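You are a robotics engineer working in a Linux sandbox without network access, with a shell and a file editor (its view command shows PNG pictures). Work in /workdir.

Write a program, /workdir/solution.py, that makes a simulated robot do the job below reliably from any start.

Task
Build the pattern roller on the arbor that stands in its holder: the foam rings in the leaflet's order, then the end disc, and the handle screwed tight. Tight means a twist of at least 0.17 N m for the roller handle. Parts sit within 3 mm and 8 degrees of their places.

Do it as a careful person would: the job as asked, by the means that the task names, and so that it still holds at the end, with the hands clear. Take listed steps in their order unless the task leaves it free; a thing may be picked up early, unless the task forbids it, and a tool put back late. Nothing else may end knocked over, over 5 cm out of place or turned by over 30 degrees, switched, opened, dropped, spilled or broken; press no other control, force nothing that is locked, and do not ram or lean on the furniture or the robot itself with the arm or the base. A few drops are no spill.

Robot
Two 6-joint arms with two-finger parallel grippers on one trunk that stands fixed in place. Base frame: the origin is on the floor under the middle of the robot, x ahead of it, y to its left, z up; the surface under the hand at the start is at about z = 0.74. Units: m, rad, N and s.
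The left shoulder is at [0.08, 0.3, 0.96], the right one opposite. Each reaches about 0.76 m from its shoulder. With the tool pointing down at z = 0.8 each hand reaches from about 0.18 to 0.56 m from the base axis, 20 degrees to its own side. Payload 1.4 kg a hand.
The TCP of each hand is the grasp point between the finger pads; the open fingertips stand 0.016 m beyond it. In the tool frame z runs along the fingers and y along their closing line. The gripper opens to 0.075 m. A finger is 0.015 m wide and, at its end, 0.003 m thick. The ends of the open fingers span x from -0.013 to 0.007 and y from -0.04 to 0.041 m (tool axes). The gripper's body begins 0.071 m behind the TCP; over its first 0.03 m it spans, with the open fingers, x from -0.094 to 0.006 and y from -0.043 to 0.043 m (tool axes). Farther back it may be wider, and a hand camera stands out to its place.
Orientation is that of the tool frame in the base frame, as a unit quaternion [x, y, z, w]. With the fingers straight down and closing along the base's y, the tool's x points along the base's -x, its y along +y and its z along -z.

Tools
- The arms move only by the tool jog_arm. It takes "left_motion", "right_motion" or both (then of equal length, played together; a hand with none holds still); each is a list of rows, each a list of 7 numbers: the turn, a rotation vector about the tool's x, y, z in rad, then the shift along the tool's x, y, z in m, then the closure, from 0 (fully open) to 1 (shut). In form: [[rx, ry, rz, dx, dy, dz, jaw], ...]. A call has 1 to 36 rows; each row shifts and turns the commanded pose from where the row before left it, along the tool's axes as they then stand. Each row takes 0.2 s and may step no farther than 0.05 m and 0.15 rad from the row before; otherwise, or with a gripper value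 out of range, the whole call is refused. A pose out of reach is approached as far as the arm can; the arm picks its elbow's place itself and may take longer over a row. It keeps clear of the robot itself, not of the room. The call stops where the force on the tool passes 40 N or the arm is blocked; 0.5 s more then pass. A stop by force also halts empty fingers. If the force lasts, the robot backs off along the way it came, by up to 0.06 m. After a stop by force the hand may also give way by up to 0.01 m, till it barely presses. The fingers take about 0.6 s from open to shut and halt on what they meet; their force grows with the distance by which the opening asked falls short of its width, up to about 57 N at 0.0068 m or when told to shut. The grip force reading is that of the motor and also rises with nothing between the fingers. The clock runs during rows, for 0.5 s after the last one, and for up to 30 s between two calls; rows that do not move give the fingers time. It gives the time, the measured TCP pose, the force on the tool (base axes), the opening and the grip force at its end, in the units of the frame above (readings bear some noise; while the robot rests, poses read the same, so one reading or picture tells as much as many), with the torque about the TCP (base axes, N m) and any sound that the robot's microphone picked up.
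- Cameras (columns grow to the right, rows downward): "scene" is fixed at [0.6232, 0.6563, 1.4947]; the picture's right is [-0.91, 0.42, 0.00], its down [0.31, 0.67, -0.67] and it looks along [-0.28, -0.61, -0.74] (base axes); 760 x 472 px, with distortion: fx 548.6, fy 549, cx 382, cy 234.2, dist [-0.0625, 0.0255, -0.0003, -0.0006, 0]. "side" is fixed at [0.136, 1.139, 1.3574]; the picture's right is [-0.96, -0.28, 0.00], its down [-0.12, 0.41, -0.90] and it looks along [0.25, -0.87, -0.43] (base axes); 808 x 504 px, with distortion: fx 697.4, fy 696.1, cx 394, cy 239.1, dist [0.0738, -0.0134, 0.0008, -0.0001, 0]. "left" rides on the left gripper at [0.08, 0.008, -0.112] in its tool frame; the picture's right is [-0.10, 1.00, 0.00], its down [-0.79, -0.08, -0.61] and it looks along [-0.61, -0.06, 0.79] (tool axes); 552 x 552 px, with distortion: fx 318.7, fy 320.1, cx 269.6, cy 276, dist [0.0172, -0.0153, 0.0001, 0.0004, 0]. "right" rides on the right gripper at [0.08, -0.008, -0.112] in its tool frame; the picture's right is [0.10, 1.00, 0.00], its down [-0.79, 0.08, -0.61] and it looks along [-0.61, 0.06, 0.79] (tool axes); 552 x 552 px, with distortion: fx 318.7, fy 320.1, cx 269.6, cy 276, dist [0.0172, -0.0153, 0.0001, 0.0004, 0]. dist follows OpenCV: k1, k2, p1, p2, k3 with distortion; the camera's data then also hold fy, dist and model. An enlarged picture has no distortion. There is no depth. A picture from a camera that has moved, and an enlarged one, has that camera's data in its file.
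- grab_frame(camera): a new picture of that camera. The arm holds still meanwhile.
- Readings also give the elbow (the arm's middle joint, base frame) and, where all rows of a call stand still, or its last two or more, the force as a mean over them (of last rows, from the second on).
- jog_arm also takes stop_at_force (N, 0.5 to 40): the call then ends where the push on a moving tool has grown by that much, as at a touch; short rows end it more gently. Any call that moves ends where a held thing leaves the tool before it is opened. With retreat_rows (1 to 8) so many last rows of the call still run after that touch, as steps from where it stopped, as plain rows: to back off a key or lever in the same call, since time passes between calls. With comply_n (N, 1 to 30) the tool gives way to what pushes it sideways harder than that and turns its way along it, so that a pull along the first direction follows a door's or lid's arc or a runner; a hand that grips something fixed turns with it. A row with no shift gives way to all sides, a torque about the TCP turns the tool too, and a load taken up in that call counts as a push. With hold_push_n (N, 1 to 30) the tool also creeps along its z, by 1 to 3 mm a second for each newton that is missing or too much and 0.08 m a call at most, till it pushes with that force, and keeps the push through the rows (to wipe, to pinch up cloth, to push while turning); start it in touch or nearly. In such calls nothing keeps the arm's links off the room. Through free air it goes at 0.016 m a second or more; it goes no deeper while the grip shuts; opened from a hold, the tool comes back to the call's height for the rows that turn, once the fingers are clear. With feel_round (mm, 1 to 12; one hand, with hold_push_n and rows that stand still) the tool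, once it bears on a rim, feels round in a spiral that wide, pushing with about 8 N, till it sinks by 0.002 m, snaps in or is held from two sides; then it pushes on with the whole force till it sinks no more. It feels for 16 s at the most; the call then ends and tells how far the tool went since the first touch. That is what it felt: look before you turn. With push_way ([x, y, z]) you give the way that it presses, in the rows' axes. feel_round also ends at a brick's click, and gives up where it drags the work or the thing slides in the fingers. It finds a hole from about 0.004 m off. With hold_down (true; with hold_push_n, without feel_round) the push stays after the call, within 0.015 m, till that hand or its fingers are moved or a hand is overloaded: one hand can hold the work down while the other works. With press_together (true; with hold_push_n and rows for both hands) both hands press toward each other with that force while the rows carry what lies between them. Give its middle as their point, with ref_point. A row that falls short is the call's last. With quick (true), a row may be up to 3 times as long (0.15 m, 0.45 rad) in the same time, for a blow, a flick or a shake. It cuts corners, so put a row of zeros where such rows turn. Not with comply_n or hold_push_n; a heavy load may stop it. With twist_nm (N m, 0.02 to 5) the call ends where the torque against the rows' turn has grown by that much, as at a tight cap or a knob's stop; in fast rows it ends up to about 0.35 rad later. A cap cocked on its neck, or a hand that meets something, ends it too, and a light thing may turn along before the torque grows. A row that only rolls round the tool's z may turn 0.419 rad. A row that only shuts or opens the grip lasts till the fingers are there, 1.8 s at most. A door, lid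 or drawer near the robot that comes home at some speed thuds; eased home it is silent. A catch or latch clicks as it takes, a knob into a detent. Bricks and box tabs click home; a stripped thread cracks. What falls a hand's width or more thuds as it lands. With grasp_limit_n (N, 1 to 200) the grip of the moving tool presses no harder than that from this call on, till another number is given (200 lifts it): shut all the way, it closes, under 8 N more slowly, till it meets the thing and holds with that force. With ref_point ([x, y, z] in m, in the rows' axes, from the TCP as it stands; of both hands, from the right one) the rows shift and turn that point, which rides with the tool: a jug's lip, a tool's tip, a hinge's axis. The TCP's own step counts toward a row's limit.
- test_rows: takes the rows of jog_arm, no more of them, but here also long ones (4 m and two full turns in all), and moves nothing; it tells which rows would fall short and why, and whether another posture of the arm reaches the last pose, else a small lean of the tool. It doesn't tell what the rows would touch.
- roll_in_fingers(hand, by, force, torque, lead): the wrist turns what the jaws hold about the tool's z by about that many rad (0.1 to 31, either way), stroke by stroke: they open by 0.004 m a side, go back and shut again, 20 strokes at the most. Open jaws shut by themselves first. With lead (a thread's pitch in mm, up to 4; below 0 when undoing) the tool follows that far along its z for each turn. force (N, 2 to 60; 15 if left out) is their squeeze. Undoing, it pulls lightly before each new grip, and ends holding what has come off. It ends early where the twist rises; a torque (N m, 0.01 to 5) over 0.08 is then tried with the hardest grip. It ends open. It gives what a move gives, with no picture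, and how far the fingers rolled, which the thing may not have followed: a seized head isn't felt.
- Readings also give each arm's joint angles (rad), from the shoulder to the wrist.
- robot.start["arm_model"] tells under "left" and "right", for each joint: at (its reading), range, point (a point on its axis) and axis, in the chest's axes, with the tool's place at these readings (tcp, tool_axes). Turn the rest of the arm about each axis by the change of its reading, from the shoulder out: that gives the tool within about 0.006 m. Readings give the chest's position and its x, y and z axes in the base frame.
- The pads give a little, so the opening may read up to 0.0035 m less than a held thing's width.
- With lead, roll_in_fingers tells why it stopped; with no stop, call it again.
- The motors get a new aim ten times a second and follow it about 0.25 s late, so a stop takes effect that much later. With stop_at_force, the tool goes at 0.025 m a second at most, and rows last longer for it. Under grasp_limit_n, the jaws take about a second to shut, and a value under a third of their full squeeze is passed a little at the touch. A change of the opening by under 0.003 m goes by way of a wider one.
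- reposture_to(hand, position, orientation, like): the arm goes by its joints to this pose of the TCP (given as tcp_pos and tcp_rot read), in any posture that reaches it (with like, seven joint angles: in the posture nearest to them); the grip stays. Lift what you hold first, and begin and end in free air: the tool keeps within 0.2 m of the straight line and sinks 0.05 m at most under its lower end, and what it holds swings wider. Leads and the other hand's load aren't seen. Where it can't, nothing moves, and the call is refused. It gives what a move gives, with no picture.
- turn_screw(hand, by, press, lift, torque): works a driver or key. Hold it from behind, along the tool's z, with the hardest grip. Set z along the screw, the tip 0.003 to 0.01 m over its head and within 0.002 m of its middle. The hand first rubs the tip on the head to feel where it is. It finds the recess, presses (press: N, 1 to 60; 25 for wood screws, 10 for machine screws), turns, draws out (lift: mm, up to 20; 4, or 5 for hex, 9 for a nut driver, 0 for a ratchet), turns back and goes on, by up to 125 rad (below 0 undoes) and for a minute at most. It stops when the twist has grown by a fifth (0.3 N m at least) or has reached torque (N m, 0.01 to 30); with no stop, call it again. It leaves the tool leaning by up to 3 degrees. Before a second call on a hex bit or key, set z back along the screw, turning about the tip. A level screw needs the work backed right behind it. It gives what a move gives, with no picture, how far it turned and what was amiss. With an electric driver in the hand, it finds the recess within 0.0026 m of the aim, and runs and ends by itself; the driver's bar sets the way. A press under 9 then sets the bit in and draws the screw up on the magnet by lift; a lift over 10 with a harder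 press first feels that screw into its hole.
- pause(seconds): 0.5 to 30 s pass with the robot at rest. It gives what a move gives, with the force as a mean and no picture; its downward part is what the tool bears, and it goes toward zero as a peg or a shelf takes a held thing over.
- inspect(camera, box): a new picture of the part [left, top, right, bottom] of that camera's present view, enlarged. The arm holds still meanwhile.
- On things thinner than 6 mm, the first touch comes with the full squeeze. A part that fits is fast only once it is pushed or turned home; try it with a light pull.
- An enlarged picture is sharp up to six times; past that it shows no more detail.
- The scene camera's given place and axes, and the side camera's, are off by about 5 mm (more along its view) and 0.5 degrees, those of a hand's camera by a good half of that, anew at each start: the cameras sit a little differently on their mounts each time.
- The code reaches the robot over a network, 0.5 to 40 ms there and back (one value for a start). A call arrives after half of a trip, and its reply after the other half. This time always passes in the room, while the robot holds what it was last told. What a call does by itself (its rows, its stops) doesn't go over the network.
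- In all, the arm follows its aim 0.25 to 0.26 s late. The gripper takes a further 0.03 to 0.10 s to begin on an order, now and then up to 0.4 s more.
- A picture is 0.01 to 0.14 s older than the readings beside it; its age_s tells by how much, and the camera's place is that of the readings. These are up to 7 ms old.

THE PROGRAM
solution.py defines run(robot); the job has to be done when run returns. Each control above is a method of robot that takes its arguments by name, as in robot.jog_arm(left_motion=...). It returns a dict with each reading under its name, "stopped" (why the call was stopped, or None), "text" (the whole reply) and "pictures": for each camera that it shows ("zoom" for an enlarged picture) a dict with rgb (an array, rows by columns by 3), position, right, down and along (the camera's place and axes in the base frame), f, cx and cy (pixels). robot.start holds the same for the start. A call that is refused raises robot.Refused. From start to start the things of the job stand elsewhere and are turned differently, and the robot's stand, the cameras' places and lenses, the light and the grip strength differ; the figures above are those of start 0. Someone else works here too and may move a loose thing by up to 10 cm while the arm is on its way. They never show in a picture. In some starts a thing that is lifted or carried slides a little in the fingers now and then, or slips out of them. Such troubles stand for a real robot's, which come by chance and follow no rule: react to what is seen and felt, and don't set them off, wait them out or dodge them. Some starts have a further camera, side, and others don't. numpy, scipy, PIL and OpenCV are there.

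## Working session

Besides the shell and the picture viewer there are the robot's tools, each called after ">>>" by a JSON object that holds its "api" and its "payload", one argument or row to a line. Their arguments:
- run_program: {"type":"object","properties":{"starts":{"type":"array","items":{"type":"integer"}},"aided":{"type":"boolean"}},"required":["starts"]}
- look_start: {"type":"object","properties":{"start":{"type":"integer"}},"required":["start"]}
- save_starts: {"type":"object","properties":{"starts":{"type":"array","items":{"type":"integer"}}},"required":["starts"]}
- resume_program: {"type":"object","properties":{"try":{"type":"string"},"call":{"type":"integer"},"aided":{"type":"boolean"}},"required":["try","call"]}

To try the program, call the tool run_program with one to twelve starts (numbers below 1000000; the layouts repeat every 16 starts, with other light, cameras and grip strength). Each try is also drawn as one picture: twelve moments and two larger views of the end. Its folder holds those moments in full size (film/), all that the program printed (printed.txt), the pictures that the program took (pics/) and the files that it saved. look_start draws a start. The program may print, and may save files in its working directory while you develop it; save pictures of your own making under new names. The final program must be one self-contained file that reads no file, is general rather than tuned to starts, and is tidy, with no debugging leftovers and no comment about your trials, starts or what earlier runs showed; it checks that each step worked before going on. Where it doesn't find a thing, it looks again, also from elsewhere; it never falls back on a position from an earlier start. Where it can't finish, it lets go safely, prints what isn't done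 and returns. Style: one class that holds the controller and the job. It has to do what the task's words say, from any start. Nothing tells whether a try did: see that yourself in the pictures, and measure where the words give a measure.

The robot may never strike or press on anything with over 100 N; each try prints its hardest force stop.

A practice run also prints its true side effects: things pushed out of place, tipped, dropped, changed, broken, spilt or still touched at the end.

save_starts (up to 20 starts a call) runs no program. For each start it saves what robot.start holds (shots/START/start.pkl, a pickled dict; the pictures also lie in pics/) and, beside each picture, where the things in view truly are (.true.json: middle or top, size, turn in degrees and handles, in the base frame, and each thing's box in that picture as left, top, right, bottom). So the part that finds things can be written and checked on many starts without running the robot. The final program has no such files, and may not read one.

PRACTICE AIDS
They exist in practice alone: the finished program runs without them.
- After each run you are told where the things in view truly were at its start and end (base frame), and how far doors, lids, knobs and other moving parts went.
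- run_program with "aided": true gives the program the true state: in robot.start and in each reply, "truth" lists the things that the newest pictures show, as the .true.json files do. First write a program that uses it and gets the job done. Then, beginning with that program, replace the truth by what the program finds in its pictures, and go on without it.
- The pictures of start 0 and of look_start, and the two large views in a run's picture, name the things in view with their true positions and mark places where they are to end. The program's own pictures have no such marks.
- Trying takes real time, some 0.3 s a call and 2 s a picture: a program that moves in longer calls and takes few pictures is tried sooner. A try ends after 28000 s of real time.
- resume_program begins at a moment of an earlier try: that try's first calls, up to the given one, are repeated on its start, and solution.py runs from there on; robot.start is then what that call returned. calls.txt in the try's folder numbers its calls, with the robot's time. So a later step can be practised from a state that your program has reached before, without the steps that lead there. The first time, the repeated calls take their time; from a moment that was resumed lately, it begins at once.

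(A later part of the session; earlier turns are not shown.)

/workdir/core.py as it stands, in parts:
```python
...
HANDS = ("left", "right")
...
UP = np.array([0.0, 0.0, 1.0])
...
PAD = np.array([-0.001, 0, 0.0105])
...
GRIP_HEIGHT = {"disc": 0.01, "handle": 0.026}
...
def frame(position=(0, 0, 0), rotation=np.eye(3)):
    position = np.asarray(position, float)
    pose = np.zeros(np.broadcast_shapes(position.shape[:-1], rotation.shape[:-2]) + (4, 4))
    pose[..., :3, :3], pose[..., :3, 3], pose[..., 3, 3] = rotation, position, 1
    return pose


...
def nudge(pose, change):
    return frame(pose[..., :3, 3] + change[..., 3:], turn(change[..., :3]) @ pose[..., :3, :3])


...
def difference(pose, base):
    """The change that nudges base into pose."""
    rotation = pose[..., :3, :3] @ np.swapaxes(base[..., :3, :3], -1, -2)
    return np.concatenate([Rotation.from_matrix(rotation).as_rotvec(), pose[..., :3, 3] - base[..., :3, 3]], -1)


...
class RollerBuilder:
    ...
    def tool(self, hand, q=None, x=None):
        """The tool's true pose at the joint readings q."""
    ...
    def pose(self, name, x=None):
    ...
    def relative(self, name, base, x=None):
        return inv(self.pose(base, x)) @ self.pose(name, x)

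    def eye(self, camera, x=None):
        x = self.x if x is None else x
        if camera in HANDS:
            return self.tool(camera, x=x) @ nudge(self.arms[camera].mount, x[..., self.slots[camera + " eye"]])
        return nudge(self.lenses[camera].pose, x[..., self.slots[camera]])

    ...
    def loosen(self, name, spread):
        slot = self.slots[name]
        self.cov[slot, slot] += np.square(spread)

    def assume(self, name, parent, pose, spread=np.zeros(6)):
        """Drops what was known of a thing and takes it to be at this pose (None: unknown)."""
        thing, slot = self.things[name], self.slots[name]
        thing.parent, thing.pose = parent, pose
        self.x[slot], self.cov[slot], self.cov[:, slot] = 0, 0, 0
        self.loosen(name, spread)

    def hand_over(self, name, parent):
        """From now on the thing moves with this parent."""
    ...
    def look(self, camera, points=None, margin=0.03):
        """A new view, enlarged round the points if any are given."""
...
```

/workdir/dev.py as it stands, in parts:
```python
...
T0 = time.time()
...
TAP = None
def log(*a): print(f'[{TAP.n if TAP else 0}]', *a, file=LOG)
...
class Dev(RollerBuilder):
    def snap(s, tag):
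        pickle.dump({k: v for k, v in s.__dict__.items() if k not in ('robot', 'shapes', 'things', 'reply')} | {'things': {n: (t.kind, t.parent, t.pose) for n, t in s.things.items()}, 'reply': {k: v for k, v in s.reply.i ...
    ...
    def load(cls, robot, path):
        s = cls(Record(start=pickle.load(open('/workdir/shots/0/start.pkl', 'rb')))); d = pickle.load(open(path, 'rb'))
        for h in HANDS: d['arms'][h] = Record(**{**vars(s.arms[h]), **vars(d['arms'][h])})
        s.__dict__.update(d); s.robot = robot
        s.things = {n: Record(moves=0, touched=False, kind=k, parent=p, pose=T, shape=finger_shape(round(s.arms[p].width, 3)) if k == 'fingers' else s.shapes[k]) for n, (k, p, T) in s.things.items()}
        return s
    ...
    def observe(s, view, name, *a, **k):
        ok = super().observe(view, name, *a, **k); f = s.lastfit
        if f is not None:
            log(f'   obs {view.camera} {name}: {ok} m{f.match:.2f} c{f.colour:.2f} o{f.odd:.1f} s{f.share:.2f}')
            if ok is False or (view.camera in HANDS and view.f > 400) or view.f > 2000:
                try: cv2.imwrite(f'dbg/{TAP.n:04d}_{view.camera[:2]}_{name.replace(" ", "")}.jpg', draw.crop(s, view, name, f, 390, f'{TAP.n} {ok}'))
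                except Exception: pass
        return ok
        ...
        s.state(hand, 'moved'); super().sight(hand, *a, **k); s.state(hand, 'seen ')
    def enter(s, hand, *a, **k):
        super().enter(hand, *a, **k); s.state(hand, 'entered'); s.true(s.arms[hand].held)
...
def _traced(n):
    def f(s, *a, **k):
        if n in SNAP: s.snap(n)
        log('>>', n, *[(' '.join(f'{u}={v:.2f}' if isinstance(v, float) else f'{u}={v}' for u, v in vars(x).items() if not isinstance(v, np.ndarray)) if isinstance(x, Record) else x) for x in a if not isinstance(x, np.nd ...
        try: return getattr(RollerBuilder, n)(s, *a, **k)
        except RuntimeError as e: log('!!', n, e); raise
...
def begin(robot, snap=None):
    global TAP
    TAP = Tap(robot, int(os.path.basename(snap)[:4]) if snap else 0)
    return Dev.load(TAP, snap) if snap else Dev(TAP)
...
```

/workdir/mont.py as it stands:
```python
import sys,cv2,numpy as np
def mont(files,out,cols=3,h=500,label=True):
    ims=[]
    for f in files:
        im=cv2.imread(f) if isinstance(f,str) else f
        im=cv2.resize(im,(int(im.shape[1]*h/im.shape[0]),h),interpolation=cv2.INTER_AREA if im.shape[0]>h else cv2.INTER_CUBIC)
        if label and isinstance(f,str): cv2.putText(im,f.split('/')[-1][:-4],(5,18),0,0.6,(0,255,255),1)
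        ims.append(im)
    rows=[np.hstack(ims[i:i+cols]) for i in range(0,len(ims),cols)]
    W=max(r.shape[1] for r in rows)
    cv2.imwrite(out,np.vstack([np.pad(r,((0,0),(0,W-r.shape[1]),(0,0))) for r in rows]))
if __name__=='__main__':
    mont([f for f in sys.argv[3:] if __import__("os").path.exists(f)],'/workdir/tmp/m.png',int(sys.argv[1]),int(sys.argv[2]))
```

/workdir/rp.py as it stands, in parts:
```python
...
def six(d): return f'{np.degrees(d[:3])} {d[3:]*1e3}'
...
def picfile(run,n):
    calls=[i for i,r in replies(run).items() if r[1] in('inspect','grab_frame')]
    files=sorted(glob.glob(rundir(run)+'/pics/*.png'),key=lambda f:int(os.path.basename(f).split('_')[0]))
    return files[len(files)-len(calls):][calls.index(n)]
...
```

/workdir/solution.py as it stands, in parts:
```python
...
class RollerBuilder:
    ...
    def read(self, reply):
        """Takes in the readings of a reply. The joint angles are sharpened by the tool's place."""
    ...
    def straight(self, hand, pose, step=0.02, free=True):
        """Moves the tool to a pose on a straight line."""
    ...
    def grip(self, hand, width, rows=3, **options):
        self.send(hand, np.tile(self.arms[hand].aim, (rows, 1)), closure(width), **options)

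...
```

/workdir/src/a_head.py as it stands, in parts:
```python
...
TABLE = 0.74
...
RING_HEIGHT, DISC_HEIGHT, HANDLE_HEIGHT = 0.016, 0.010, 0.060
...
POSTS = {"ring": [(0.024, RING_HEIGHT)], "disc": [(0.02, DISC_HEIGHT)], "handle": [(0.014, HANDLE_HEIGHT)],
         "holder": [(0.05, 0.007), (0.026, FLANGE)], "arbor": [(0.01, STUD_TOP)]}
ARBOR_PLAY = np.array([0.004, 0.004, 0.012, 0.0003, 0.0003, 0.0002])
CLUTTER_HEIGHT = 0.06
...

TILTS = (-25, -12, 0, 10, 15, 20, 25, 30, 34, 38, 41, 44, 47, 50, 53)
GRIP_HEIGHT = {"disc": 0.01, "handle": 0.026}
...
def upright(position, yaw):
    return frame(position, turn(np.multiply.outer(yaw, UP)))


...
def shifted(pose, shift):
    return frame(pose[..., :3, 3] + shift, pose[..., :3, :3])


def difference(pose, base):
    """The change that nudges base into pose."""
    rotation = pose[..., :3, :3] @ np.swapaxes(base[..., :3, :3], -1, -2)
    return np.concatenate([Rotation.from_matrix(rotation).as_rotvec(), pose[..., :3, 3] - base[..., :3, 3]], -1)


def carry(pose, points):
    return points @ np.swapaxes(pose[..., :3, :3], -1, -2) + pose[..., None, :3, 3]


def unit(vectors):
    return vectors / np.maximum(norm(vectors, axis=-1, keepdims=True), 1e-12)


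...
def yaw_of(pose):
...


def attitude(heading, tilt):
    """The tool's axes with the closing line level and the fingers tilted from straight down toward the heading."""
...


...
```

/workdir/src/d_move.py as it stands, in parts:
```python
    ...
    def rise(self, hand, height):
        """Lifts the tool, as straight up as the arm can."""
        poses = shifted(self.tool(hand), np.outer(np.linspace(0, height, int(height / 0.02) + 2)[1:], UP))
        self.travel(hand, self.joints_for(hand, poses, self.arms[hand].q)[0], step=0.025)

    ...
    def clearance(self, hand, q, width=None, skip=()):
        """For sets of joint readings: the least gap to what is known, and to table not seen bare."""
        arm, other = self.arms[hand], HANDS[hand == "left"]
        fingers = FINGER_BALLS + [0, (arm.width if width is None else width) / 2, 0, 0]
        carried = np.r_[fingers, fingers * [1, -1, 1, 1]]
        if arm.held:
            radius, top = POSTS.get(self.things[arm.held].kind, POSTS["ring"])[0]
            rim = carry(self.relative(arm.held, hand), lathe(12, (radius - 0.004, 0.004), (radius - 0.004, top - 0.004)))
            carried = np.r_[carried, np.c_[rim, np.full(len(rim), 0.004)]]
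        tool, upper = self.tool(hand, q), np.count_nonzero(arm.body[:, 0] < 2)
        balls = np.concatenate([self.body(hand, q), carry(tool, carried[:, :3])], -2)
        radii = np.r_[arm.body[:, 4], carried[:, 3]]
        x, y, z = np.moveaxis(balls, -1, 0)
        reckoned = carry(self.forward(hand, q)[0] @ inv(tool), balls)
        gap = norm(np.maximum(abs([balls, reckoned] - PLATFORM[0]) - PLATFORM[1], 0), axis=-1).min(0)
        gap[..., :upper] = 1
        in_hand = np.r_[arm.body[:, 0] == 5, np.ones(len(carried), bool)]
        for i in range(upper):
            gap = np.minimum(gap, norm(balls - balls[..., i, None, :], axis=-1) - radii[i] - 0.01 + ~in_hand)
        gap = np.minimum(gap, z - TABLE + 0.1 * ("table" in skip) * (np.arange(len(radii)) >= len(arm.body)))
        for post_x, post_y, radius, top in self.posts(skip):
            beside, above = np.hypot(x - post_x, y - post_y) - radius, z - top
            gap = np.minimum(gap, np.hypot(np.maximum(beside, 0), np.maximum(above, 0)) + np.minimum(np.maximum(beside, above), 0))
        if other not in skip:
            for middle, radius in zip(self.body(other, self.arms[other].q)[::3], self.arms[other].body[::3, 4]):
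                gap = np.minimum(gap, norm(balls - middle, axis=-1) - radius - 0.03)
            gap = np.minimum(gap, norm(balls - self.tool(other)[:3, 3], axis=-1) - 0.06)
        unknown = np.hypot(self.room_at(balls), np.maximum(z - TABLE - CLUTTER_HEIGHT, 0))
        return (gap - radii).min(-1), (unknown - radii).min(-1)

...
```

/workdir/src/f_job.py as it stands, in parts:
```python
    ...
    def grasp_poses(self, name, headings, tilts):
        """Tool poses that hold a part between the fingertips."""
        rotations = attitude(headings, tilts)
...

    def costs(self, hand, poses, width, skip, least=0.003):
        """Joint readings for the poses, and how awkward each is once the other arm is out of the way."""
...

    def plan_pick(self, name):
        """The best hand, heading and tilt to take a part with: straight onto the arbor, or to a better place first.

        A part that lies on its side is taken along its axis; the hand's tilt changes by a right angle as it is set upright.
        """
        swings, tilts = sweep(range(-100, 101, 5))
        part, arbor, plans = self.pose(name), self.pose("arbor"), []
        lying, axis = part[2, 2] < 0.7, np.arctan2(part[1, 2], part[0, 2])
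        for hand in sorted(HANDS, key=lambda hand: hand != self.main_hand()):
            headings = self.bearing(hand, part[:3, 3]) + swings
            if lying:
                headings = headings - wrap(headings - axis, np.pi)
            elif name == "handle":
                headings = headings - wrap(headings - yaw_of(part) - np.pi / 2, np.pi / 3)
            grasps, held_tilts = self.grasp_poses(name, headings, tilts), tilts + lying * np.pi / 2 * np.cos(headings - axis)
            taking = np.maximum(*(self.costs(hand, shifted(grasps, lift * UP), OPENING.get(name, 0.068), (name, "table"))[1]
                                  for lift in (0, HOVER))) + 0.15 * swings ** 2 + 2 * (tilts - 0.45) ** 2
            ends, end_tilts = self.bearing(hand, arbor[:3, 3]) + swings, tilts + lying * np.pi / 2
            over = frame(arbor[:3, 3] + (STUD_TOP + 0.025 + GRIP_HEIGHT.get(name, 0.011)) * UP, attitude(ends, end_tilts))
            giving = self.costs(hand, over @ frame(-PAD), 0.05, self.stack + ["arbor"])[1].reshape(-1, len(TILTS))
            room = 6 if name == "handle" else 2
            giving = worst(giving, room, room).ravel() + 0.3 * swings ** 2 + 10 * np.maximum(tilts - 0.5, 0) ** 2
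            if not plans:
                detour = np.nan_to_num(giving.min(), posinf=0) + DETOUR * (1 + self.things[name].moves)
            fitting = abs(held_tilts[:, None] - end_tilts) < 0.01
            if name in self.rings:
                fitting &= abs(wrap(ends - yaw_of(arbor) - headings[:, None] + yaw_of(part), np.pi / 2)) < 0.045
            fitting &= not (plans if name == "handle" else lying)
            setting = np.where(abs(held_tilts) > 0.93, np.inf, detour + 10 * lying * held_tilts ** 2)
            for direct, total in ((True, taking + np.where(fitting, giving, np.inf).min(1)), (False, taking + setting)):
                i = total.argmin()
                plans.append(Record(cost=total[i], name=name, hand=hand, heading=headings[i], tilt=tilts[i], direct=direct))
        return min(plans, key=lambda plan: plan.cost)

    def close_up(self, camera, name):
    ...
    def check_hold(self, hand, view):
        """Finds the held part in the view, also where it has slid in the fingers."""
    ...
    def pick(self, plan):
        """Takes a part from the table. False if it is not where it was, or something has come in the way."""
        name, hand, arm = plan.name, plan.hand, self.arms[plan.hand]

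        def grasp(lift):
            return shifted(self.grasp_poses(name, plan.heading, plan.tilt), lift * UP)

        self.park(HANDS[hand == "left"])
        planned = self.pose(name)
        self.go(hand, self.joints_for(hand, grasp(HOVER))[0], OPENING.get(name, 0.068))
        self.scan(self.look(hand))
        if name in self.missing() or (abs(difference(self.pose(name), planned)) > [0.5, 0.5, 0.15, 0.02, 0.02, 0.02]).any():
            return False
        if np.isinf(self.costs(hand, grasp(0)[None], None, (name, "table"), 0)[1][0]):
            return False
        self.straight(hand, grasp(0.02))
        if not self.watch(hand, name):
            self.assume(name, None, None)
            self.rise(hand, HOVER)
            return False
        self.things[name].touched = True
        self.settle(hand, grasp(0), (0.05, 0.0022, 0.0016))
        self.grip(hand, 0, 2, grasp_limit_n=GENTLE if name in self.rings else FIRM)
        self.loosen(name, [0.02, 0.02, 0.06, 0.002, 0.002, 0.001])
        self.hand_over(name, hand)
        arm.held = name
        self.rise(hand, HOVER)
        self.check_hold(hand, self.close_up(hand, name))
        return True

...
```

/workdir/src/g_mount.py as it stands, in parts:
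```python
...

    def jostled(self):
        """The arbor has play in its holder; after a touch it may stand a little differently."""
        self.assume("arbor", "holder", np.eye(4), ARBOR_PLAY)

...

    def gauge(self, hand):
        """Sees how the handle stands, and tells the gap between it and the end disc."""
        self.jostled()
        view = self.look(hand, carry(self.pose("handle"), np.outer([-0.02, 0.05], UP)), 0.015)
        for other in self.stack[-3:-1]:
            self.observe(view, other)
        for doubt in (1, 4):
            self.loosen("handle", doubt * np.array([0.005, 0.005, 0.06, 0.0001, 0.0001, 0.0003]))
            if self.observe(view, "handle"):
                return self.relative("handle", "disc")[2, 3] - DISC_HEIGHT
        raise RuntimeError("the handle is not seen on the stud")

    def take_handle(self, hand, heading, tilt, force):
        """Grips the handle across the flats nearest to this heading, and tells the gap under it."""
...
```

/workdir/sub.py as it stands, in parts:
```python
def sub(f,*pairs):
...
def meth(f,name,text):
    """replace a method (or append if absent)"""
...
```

View /workdir/tmp/m.png

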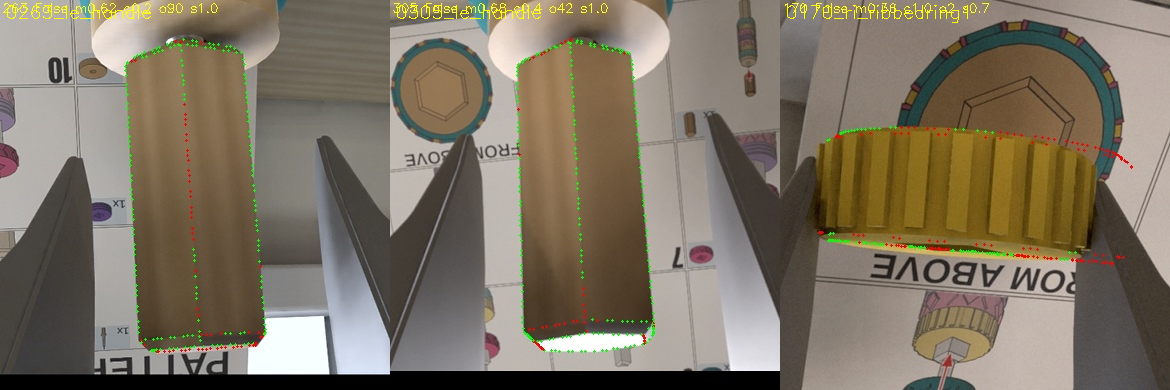

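```bash
cd /workdir && cat > t_slide.py <<'E'
from rp import *
for run in map(int,sys.argv[1:]):
  for d in sorted(glob.glob(f'runs/{run:03d}_*'),key=lambda d:int(d.split('start')[1])):
    out=[]; ref=None
    for f in sorted(glob.glob(d+'/snap/*')):
        tag=f.split('/')[-1][5:-4]
        if tag not in('mount','start_thread','line_up'): continue
        D=pickle.load(open(f,'rb')); h=[h for h in HANDS if D['arms'][h].held][0]; n=D['arms'][h].held
        P=nudge(D['things'][n][2],D['x'][D['slots'][n]])@frame(GRIP_HEIGHT.get(n,.011)*UP)
        if tag!='line_up':
            ref=P
            if norm(P[:3,3]-PAD)>0.0045: out.append(f'{f.split("/")[-1][:4]} {n} off pad {(P[:3,3]-PAD)*1e3}')
        else:
            c=difference(P,ref); ref=P
            if norm(c[:3])>0.04 or norm(c[3:])>0.0012: out.append(f'{f.split("/")[-1][:4]} {n} {six(c)}')
    print(d[5:],out[:5])
E
python3 t_slide.py 13 16 | cut -c1-330
```

```text
013_start2 ['0089 dotted ring 2 [ 0.5 -0.6  1.1] [-0.4  0.1  1.2]', '0123 ribbed ring 1 off pad [ 5.5 -0.1 -2.4]', '0171 ribbed ring 1 [-0.3  1.7 -0.1] [ 0.9 -0.0  2.2]', '0219 striped ring 1 off pad [ 6.5 -0.1 -3.4]']
013_start3 ['0076 diamond ring 2 [0.8 2.4 1.4] [-0.8  0.0  1.0]', '0254 handle [ 0.0 -0.6 -0.3] [0.8 0.1 3.2]']
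013_start4 []
013_start5 []
013_start6 ['0038 dotted ring 1 [-1.3 -2.6 -2.2] [ 0.7 -0.1  0.9]', '0070 ribbed ring 1 [-0.0  1.9  0.0] [0.5 0.0 1.9]', '0104 diamond ring 1 [0.2 3.3 0.3] [1.2 0.0 1.6]', '0140 striped ring 1 [-0.4  0.0 -0.6] [ 1.2  0.0 -0.9]', '0203 ribbed ring 2 [ 2.1 -1.2  3.2] [-0.9  0.0  2.0]']
013_start7 ['0919 ribbed ring 1 off pad [ 6.2 -0.0  1.4]', '0924 ribbed ring 1 [ 0.2 -1.2  0.0] [ 0.6 -0.0  2.4]', '1448 ribbed ring 1 [-0.0  2.0  0.0] [ 0.5 -0.0  1.1]', '1539 ribbed ring 1 off pad [ 6.2 -0.1 -1.2]', '1672 striped ring 1 [-0.3  1.8  0.2] [ 1.5 -0.0  0.6]']
013_start8 []
013_start9 ['0093 diamond ring 1 [ 0.6 -0.5  0.9] [-0.2 -0.0  1.4]']
013_start10 []
013_start11 ['0117 striped ring 1 [-0.0  2.9  0.3] [1.4 0.0 1.2]', '0312 handle [-0.3 -0.5  0.3] [ 1.0 -0.2  2.0]']
013_start13 ['0124 diamond ring 1 off pad [ 4.5 -0.2  0.7]']
013_start14 ['0050 ribbed ring 1 [-0.0  3.2  0.5] [ 1.8 -0.0  3.1]', '0129 diamond ring 2 [-0.6 -3.6 -1.2] [-0.7 -0.0  1.1]']
016_start0 []
016_start12 []
016_start15 ['0071 diamond ring 1 [-3.0 -0.8 -6.6] [ 0.1 -0.0  0.1]', '0187 dotted ring 1 [-0.5  0.0 -1.6] [-1.2  0.0  0.3]', '0235 handle [0.1 0.2 0.2] [ 1.5 -0.0  2.6]']
016_start17 []
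016_start18 []
016_start19 []
016_start20 []
016_start21 ['0015 dotted ring 1 [1.8 0.6 3.4] [-0.2 -0.0  3.2]', '0053 ribbed ring 1 [-1.0  0.7 -2.9] [-0.5 -0.1  1.8]']
016_start22 []
016_start23 []
016_start24 ['0040 ribbed ring 1 [ 0.2  4.4 -0.6] [ 8.5 -0.1  7.5]']
016_start25 ['0016 dotted ring 1 [-0.1  2.2  0.2] [ 2.0 -0.0  3.1]', '0114 diamond ring 1 [-0.9 -2.1 -0.8] [ 0.3 -0.0  0.4]', '0147 ribbed ring 1 [-0.8  3.5 -1.6] [ 0.7 -0.0  1.8]']
```

```bash
cd /workdir && ./lg 16 24 30 52 'moved|obs .*(holder|finger|arbor|dotted)' | cut -c1-120 | head -30; python3 mont.py 4 390 runs/016_start24/dbg/003[3-9]_le_ribbedring1* runs/016_start24/dbg/004[0-9]_le_ribbedring1*;  grep -A1 vantage runs/016_start24/log.txt | head -8 | cut -c1-100
```

```text
[30] obs left ribbed ring 1: True m0.80 c1.00 o1.7 s0.66
[31] travel left 2 err [-4.1 1.4 2.0 5.0 -0.3 0.6] [-2.2 1.5 -1.3] mv 
[32] travel left 1 err [-2.4 1.3 -0.2 2.4 0.1 0.1] [-0.7 0.9 -0.6] mv [ 4.0 -2.4 0.0 -7.5 0.0 0.0]
[34] travel left 4 err [-1.1 -1.6 -3.0 -0.2 -0.1 -1.4] [1.5 0.3 1.4] mv 
[35] obs left ribbed ring 1: True m0.76 c1.00 o0.1 s0.64
[35] >> mount left
[35] >> bring left
[36] travel left 2 err [ 3.7 -8.8 14.0 -13.9 1.2 -4.4] [-0.5 -1.5 0.9] mv 
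[37] obs left ribbed ring 1: True m0.75 c1.00 o1.2 s0.65
[38] obs scene ribbed ring 1: True m0.79 c0.89 o1.3 s0.41
[39] obs side ribbed ring 1: True m0.78 c1.00 o1.1 s0.64
[39] seen rel [ 3.3 -2.0 -0.5] [ -1.3 4.1 220.1] F [-2.1, -0.2, -1.6] [-0.02, -0.04, -0.02] w 0.0458 16.0
[40] travel left 1 err [ 1.4 1.5 -4.0 3.7 0.9 -0.6] [-0.2 -0.5 0.3] mv 
[40] >> line_up left 0.182 4.71238898038469 (0.025, 0.0011, 0.0025)
[41] travel left 3 err [ 0.7 -0.7 -4.8 4.3 0.6 -0.7] [ 0.0 -0.3 1.6] mv 
[42] obs left ribbed ring 1: True m0.80 c1.00 o0.0 s0.63
[43] obs scene ribbed ring 1: True m0.81 c0.91 o0.5 s0.33
[44] obs side ribbed ring 1: True m0.79 c0.95 o0.5 s0.60
[44] seen rel [-0.6 0.1 -0.1] [ -0.1 -0.9 188.1] F [2.1, -1.3, 0.2] [0.01, 0.01, 0.02] w 0.0458 16.3
[45] travel left 1 err [-0.4 5.0 -0.8 -0.2 0.1 -0.1] [ 0.2 0.2 -2.2] mv 
[46] obs left ribbed ring 1: True m0.78 c1.00 o0.0 s0.56
[46] entered rel [ 2.2 -1.4 -0.1] [ 1.4 0.9 158.8] F [4.8, -3.2, 2.2] [0.05, 0.11, 0.01] w 0.0458 16.2
[46] TRUE ribbed ring 1 [0.509, 0.051, 0.907] 0.0 3 [0.898, 0.916] est [510.9 54.2 898.7] -0.1
[47] travel left 2 err [ 0.5 1.5 -7.1 8.3 0.6 0.3] [-0.0 -0.2 0.8] mv 
[47] let_go rel [ 0.2 -0.1 0.0] [ -0.0 0.2 133.7] F [-1.3, 0.5, -1.5] [-0.01, 0.02, 0.01] w 0.0458 16.7
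[48] TRUE ribbed ring 1 [0.511, 0.05, 0.835] -1.0 0 [0.827, 0.843] est [511.6 52.7 873.6] 0.0
[49] travel left 5 err [-3.2 0.7 2.4 -5.4 0.8 -0.8] [ 1.5 1.3 -0.6] mv 
[50] obs left ribbed ring 1: True m0.55 c1.00 o0.9 s0.18
[50] >> fetch diamond
[50] >> pick cost=0.15 name=diamond ring 2 hand=left heading=-0.44 tilt=0.59 direct=True
[1] >> vantage left 0.42 0.0 0.9 t=20.7 real=83 cpu=18
[1] >> vantage left 0.33 -0.6 0.8 t=20.7 real=83 cpu=18
[1] >> vantage left 0.33 0.6 0.65 t=20.7 real=84 cpu=18
[1] >> park left t=20.7 real=84 cpu=18
--
[2] >> vantage right 0.42 0.0 0.9 t=25.0 real=85 cpu=18
[2] >> vantage right 0.33 -0.6 0.8 t=25.0 real=86 cpu=18
[2] >> vantage right 0.33 0.6 0.65 t=25.0 real=86 cpu=18
```

View /workdir/tmp/m.png

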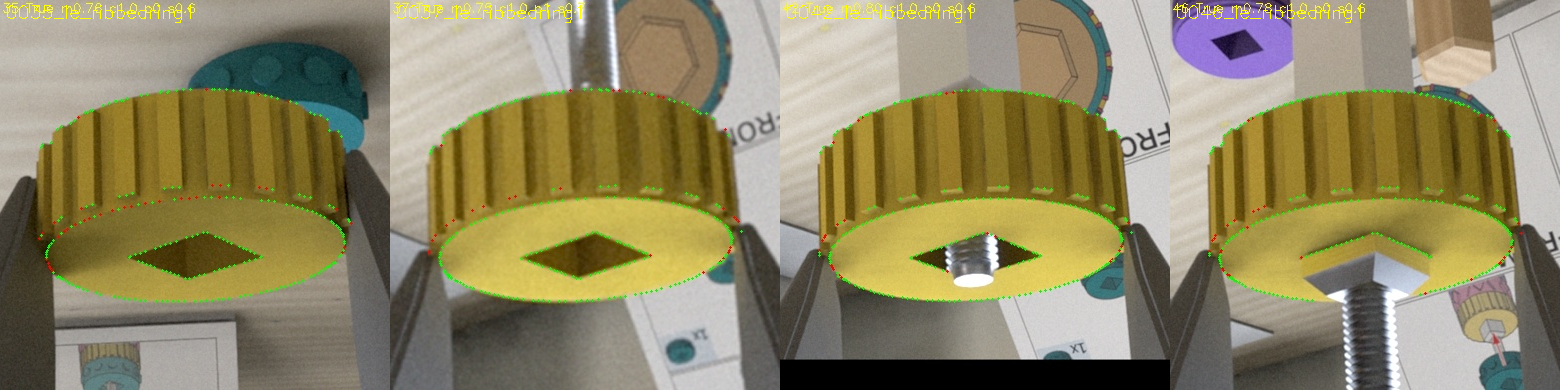

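```bash
cd /workdir && python3 - <<'E'
from sub import *
sub('d_move.py','''        gap[..., :upper] = 1
''','','return (gap - radii).min(-1), (unknown - radii).min(-1)','return (gap - radii)[..., upper:].min(-1), (unknown - radii)[..., upper:].min(-1)',
'''        """Lifts the tool, as straight up as the arm can."""
        poses = shifted(self.tool(hand), np.outer(np.linspace(0, height, int(height / 0.02) + 2)[1:], UP))
''','''        """Lifts the tool, as far as the arm can."""
        poses = lifted(self.tool(hand), np.linspace(0, height, int(height / 0.02) + 2)[1:, None])
''')
sub('a_head.py','''def difference(pose, base):''','''def lifted(tool, height):
    """A tool pose moved straight up, or back along its fingers if they are tilted inward."""
    return shifted(tool, height * np.where(tool[..., 2, :1] > 0, -tool[..., :3, 2], UP))


def difference(pose, base):''','TILTS = (-25, -12,','TILTS = (-38, -32, -24, -12,')
sub('f_job.py','self.costs(hand, shifted(grasps, lift * UP)','self.costs(hand, lifted(grasps, lift)',
'return shifted(self.grasp_poses(name, plan.heading, plan.tilt), lift * UP)','return lifted(self.grasp_poses(name, plan.heading, plan.tilt), lift)',
'''        self.hand_over(name, hand)
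''','''        self.hand_over(name, hand)
        self.things[name].pose[1, 3] = 0
''')
meth('g_mount.py','gauge','''
    def gauge(self, hand):
        """Sees how the handle stands, and tells the gap between it and the end disc."""
        view = self.look(hand, carry(self.pose("handle"), np.outer([-0.02, 0.05], UP)), 0.015)
        for doubt in (1, 4):
            self.jostled(doubt)
            self.loosen("handle", doubt * np.array([0.005, 0.005, 0.06, 0.0001, 0.0001, 0.0003]))
            if self.observe(view, "disc"):
                self.observe(view, self.stack[-3])
            if self.observe(view, "handle"):
                return self.relative("handle", "disc")[2, 3] - DISC_HEIGHT
        raise RuntimeError("the handle is not seen on the stud")
''')
sub('g_mount.py','def jostled(self):','def jostled(self, doubt=1):','np.eye(4), ARBOR_PLAY)','np.eye(4), doubt * ARBOR_PLAY)')
sub('a_head.py','ARBOR_PLAY = np.array([0.004, 0.004, 0.012,','ARBOR_PLAY = np.array([0.006, 0.006, 0.015,')
sub('dev.py','''    def enter(s, hand''','''    def check_hold(s, hand, view):
        n = s.arms[hand].held; a = s.relative(n, hand); super().check_hold(hand, view); c = difference(s.relative(n, hand), a)
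        if norm(c[3:]) > 0.002 or norm(c[:3]) > 0.08: log('SLID', n, six(c))
    def enter(s, hand''')
E
python3 build.py; python3 - <<'E'
from rp import *
from mont import mont
run=(16,20); b=snap(run,116); n='diamond ring 1'; P=b.pose(n)
for xy in ((.151,.244),(.16,.244),(.17,.244),(.18,.244),(.17,.1),(.17,0),(.72,0),(.74,0.1),(.78,0.2)):
    b.assume(n,None,upright([*xy,TABLE],yaw_of(P))); p=b.plan_pick(n); print(xy,'%.1f'%p.cost,p.hand,np.degrees([p.heading,p.tilt]),p.direct)
mont([cv2.imread(picfile(run,i)) for i in (118,123,124,127,128)],'tmp/m.png',5,260)
E
```

```text
(0.151, 0.244) inf left [-131.6  -38.0] True
(0.16, 0.244) inf left [-129.3  -38.0] True
(0.17, 0.244) 8.7 left [  3.0 -38.0] False
(0.18, 0.244) 5.2 left [ -0.0 -24.0] False
(0.17, 0.1) 6.7 right [ -0.4 -32.0] False
(0.17, 0) 5.7 right [ -0.1 -32.0] False
(0.72, 0) inf left [-124.4  -38.0] True
(0.74, 0.1) inf left [-116.4  -38.0] True
(0.78, 0.2) inf left [-107.9  -38.0] True
```

View /workdir/tmp/m.png

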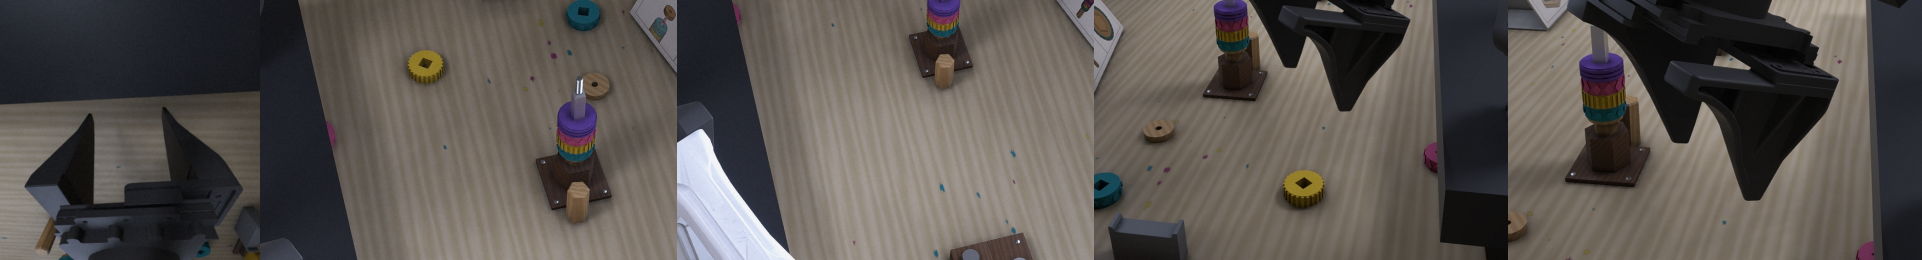

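```bash
cd /workdir && python3 - <<'E'
from sub import *
meth('f_job.py','grasp_poses','''
    def grasp_poses(self, name, headings, tilts, short=0.0):
        """Tool poses that hold a part between the fingertips, by this much short of its axis."""
        rotations, point = attitude(headings, tilts), carry(self.pose(name), GRIP_HEIGHT.get(name, 0.011) * UP)[0]
        return frame(point - rotations @ PAD - short * unit(rotations[..., 2] * [1, 1, 0]), rotations)
''')
sub('f_job.py','def plan_pick(self, name):','def plan_pick(self, name, short=0.0):',
'''            grasps, held_tilts = self.grasp_poses(name, headings, tilts), tilts + lying * np.pi / 2 * np.cos(headings - axis)
''','''            grasps = self.grasp_poses(name, headings, tilts, short)
            held_tilts = tilts + lying * np.pi / 2 * np.cos(headings - axis)
''','abs(held_tilts) > 0.93','abs(held_tilts) > 1',
'''                plans.append(Record(cost=total[i], name=name, hand=hand, heading=headings[i], tilt=tilts[i], direct=direct))
        return min(plans, key=lambda plan: plan.cost)
''','''                plans.append(Record(cost=total[i], name=name, hand=hand, grasp=(headings[i], tilts[i], short), direct=direct))
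        best = min(plans, key=lambda plan: plan.cost)
        return best if short or np.isfinite(best.cost) else self.plan_pick(name, POSTS.get(name, POSTS["ring"])[0][0] / 2)
''','self.grasp_poses(name, plan.heading, plan.tilt)','self.grasp_poses(name, *plan.grasp)')
sub('a_head.py','47, 50, 53)','47, 50, 53, 57)')
sub('dev.py',"f'{u}={v:.2f}' if isinstance(v, float)","f'{u}={np.round(v, 2).tolist()}' if isinstance(v, (float, tuple))")
E
cat > x5.py <<'E'
class Dropper(Dev):
    def drop(s, hand, phase):
        key = (len(s.stack), phase)
        if key in DROPS:
            DROPS.remove(key); arm = s.arms[hand]; n = arm.held
            s.grip(hand, arm.width + 0.008, 3); s.grip(hand, 0, 6); s.look('scene'); log('>> DROPPED', n, phase)
            log('NOW', [(t['centre'], t['yaw'], t['tilt']) for t in TAP.truth or [] if {'handle': 'roller handle'}.get(n, s.things[n].kind) in t['name']])
            raise RuntimeError('test drop')
    def bring(s, hand):
        s.drop(hand, 'lift')
        y = super().bring(hand)
        if (len(s.stack), 'carry') in DROPS:
            a = RNG.uniform(0, 6.28); s.straight(hand, shifted(s.tool(hand), RNG.uniform(.04, .12) * np.array([np.cos(a), np.sin(a), 0]) + .02 * unit((s.tool(hand)[:3, 3] - s.arms[hand].points[0]))))
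            s.drop(hand, 'carry')
        s.drop(hand, 'over'); return y
    def line_up(s, hand, *a):
        super().line_up(hand, *a); s.drop(hand, 'lined')
def run(robot):
    global DROPS, RNG
    RNG = np.random.default_rng(int(robot.start['pictures']['scene']['rgb'].sum()))
    ph = ['lift', 'carry', 'over', 'lined']
    DROPS = [(int(i), str(RNG.choice(ph))) for i in [*RNG.choice(7, 3, replace=False), 7, 8]]
    b = begin(robot); b.__class__ = Dropper; log('DROPS', DROPS)
    b.screw = lambda: Dropper.short_screw(b)
    try: b.run()
    except Exception: log(traceback.format_exc()); raise
    log('END', f't={b.reply.get("t")} real={time.time() - T0:.0f} cpu={time.process_time():.0f}')
E
sed -i '/short_screw/d' x5.py; python3 build.py x5.py; rm -rf runs/012_* runs/013_*; python3 -c "import ast;ast.parse(open('/workdir/solution.py').read())"
```

```text
(no output)
```

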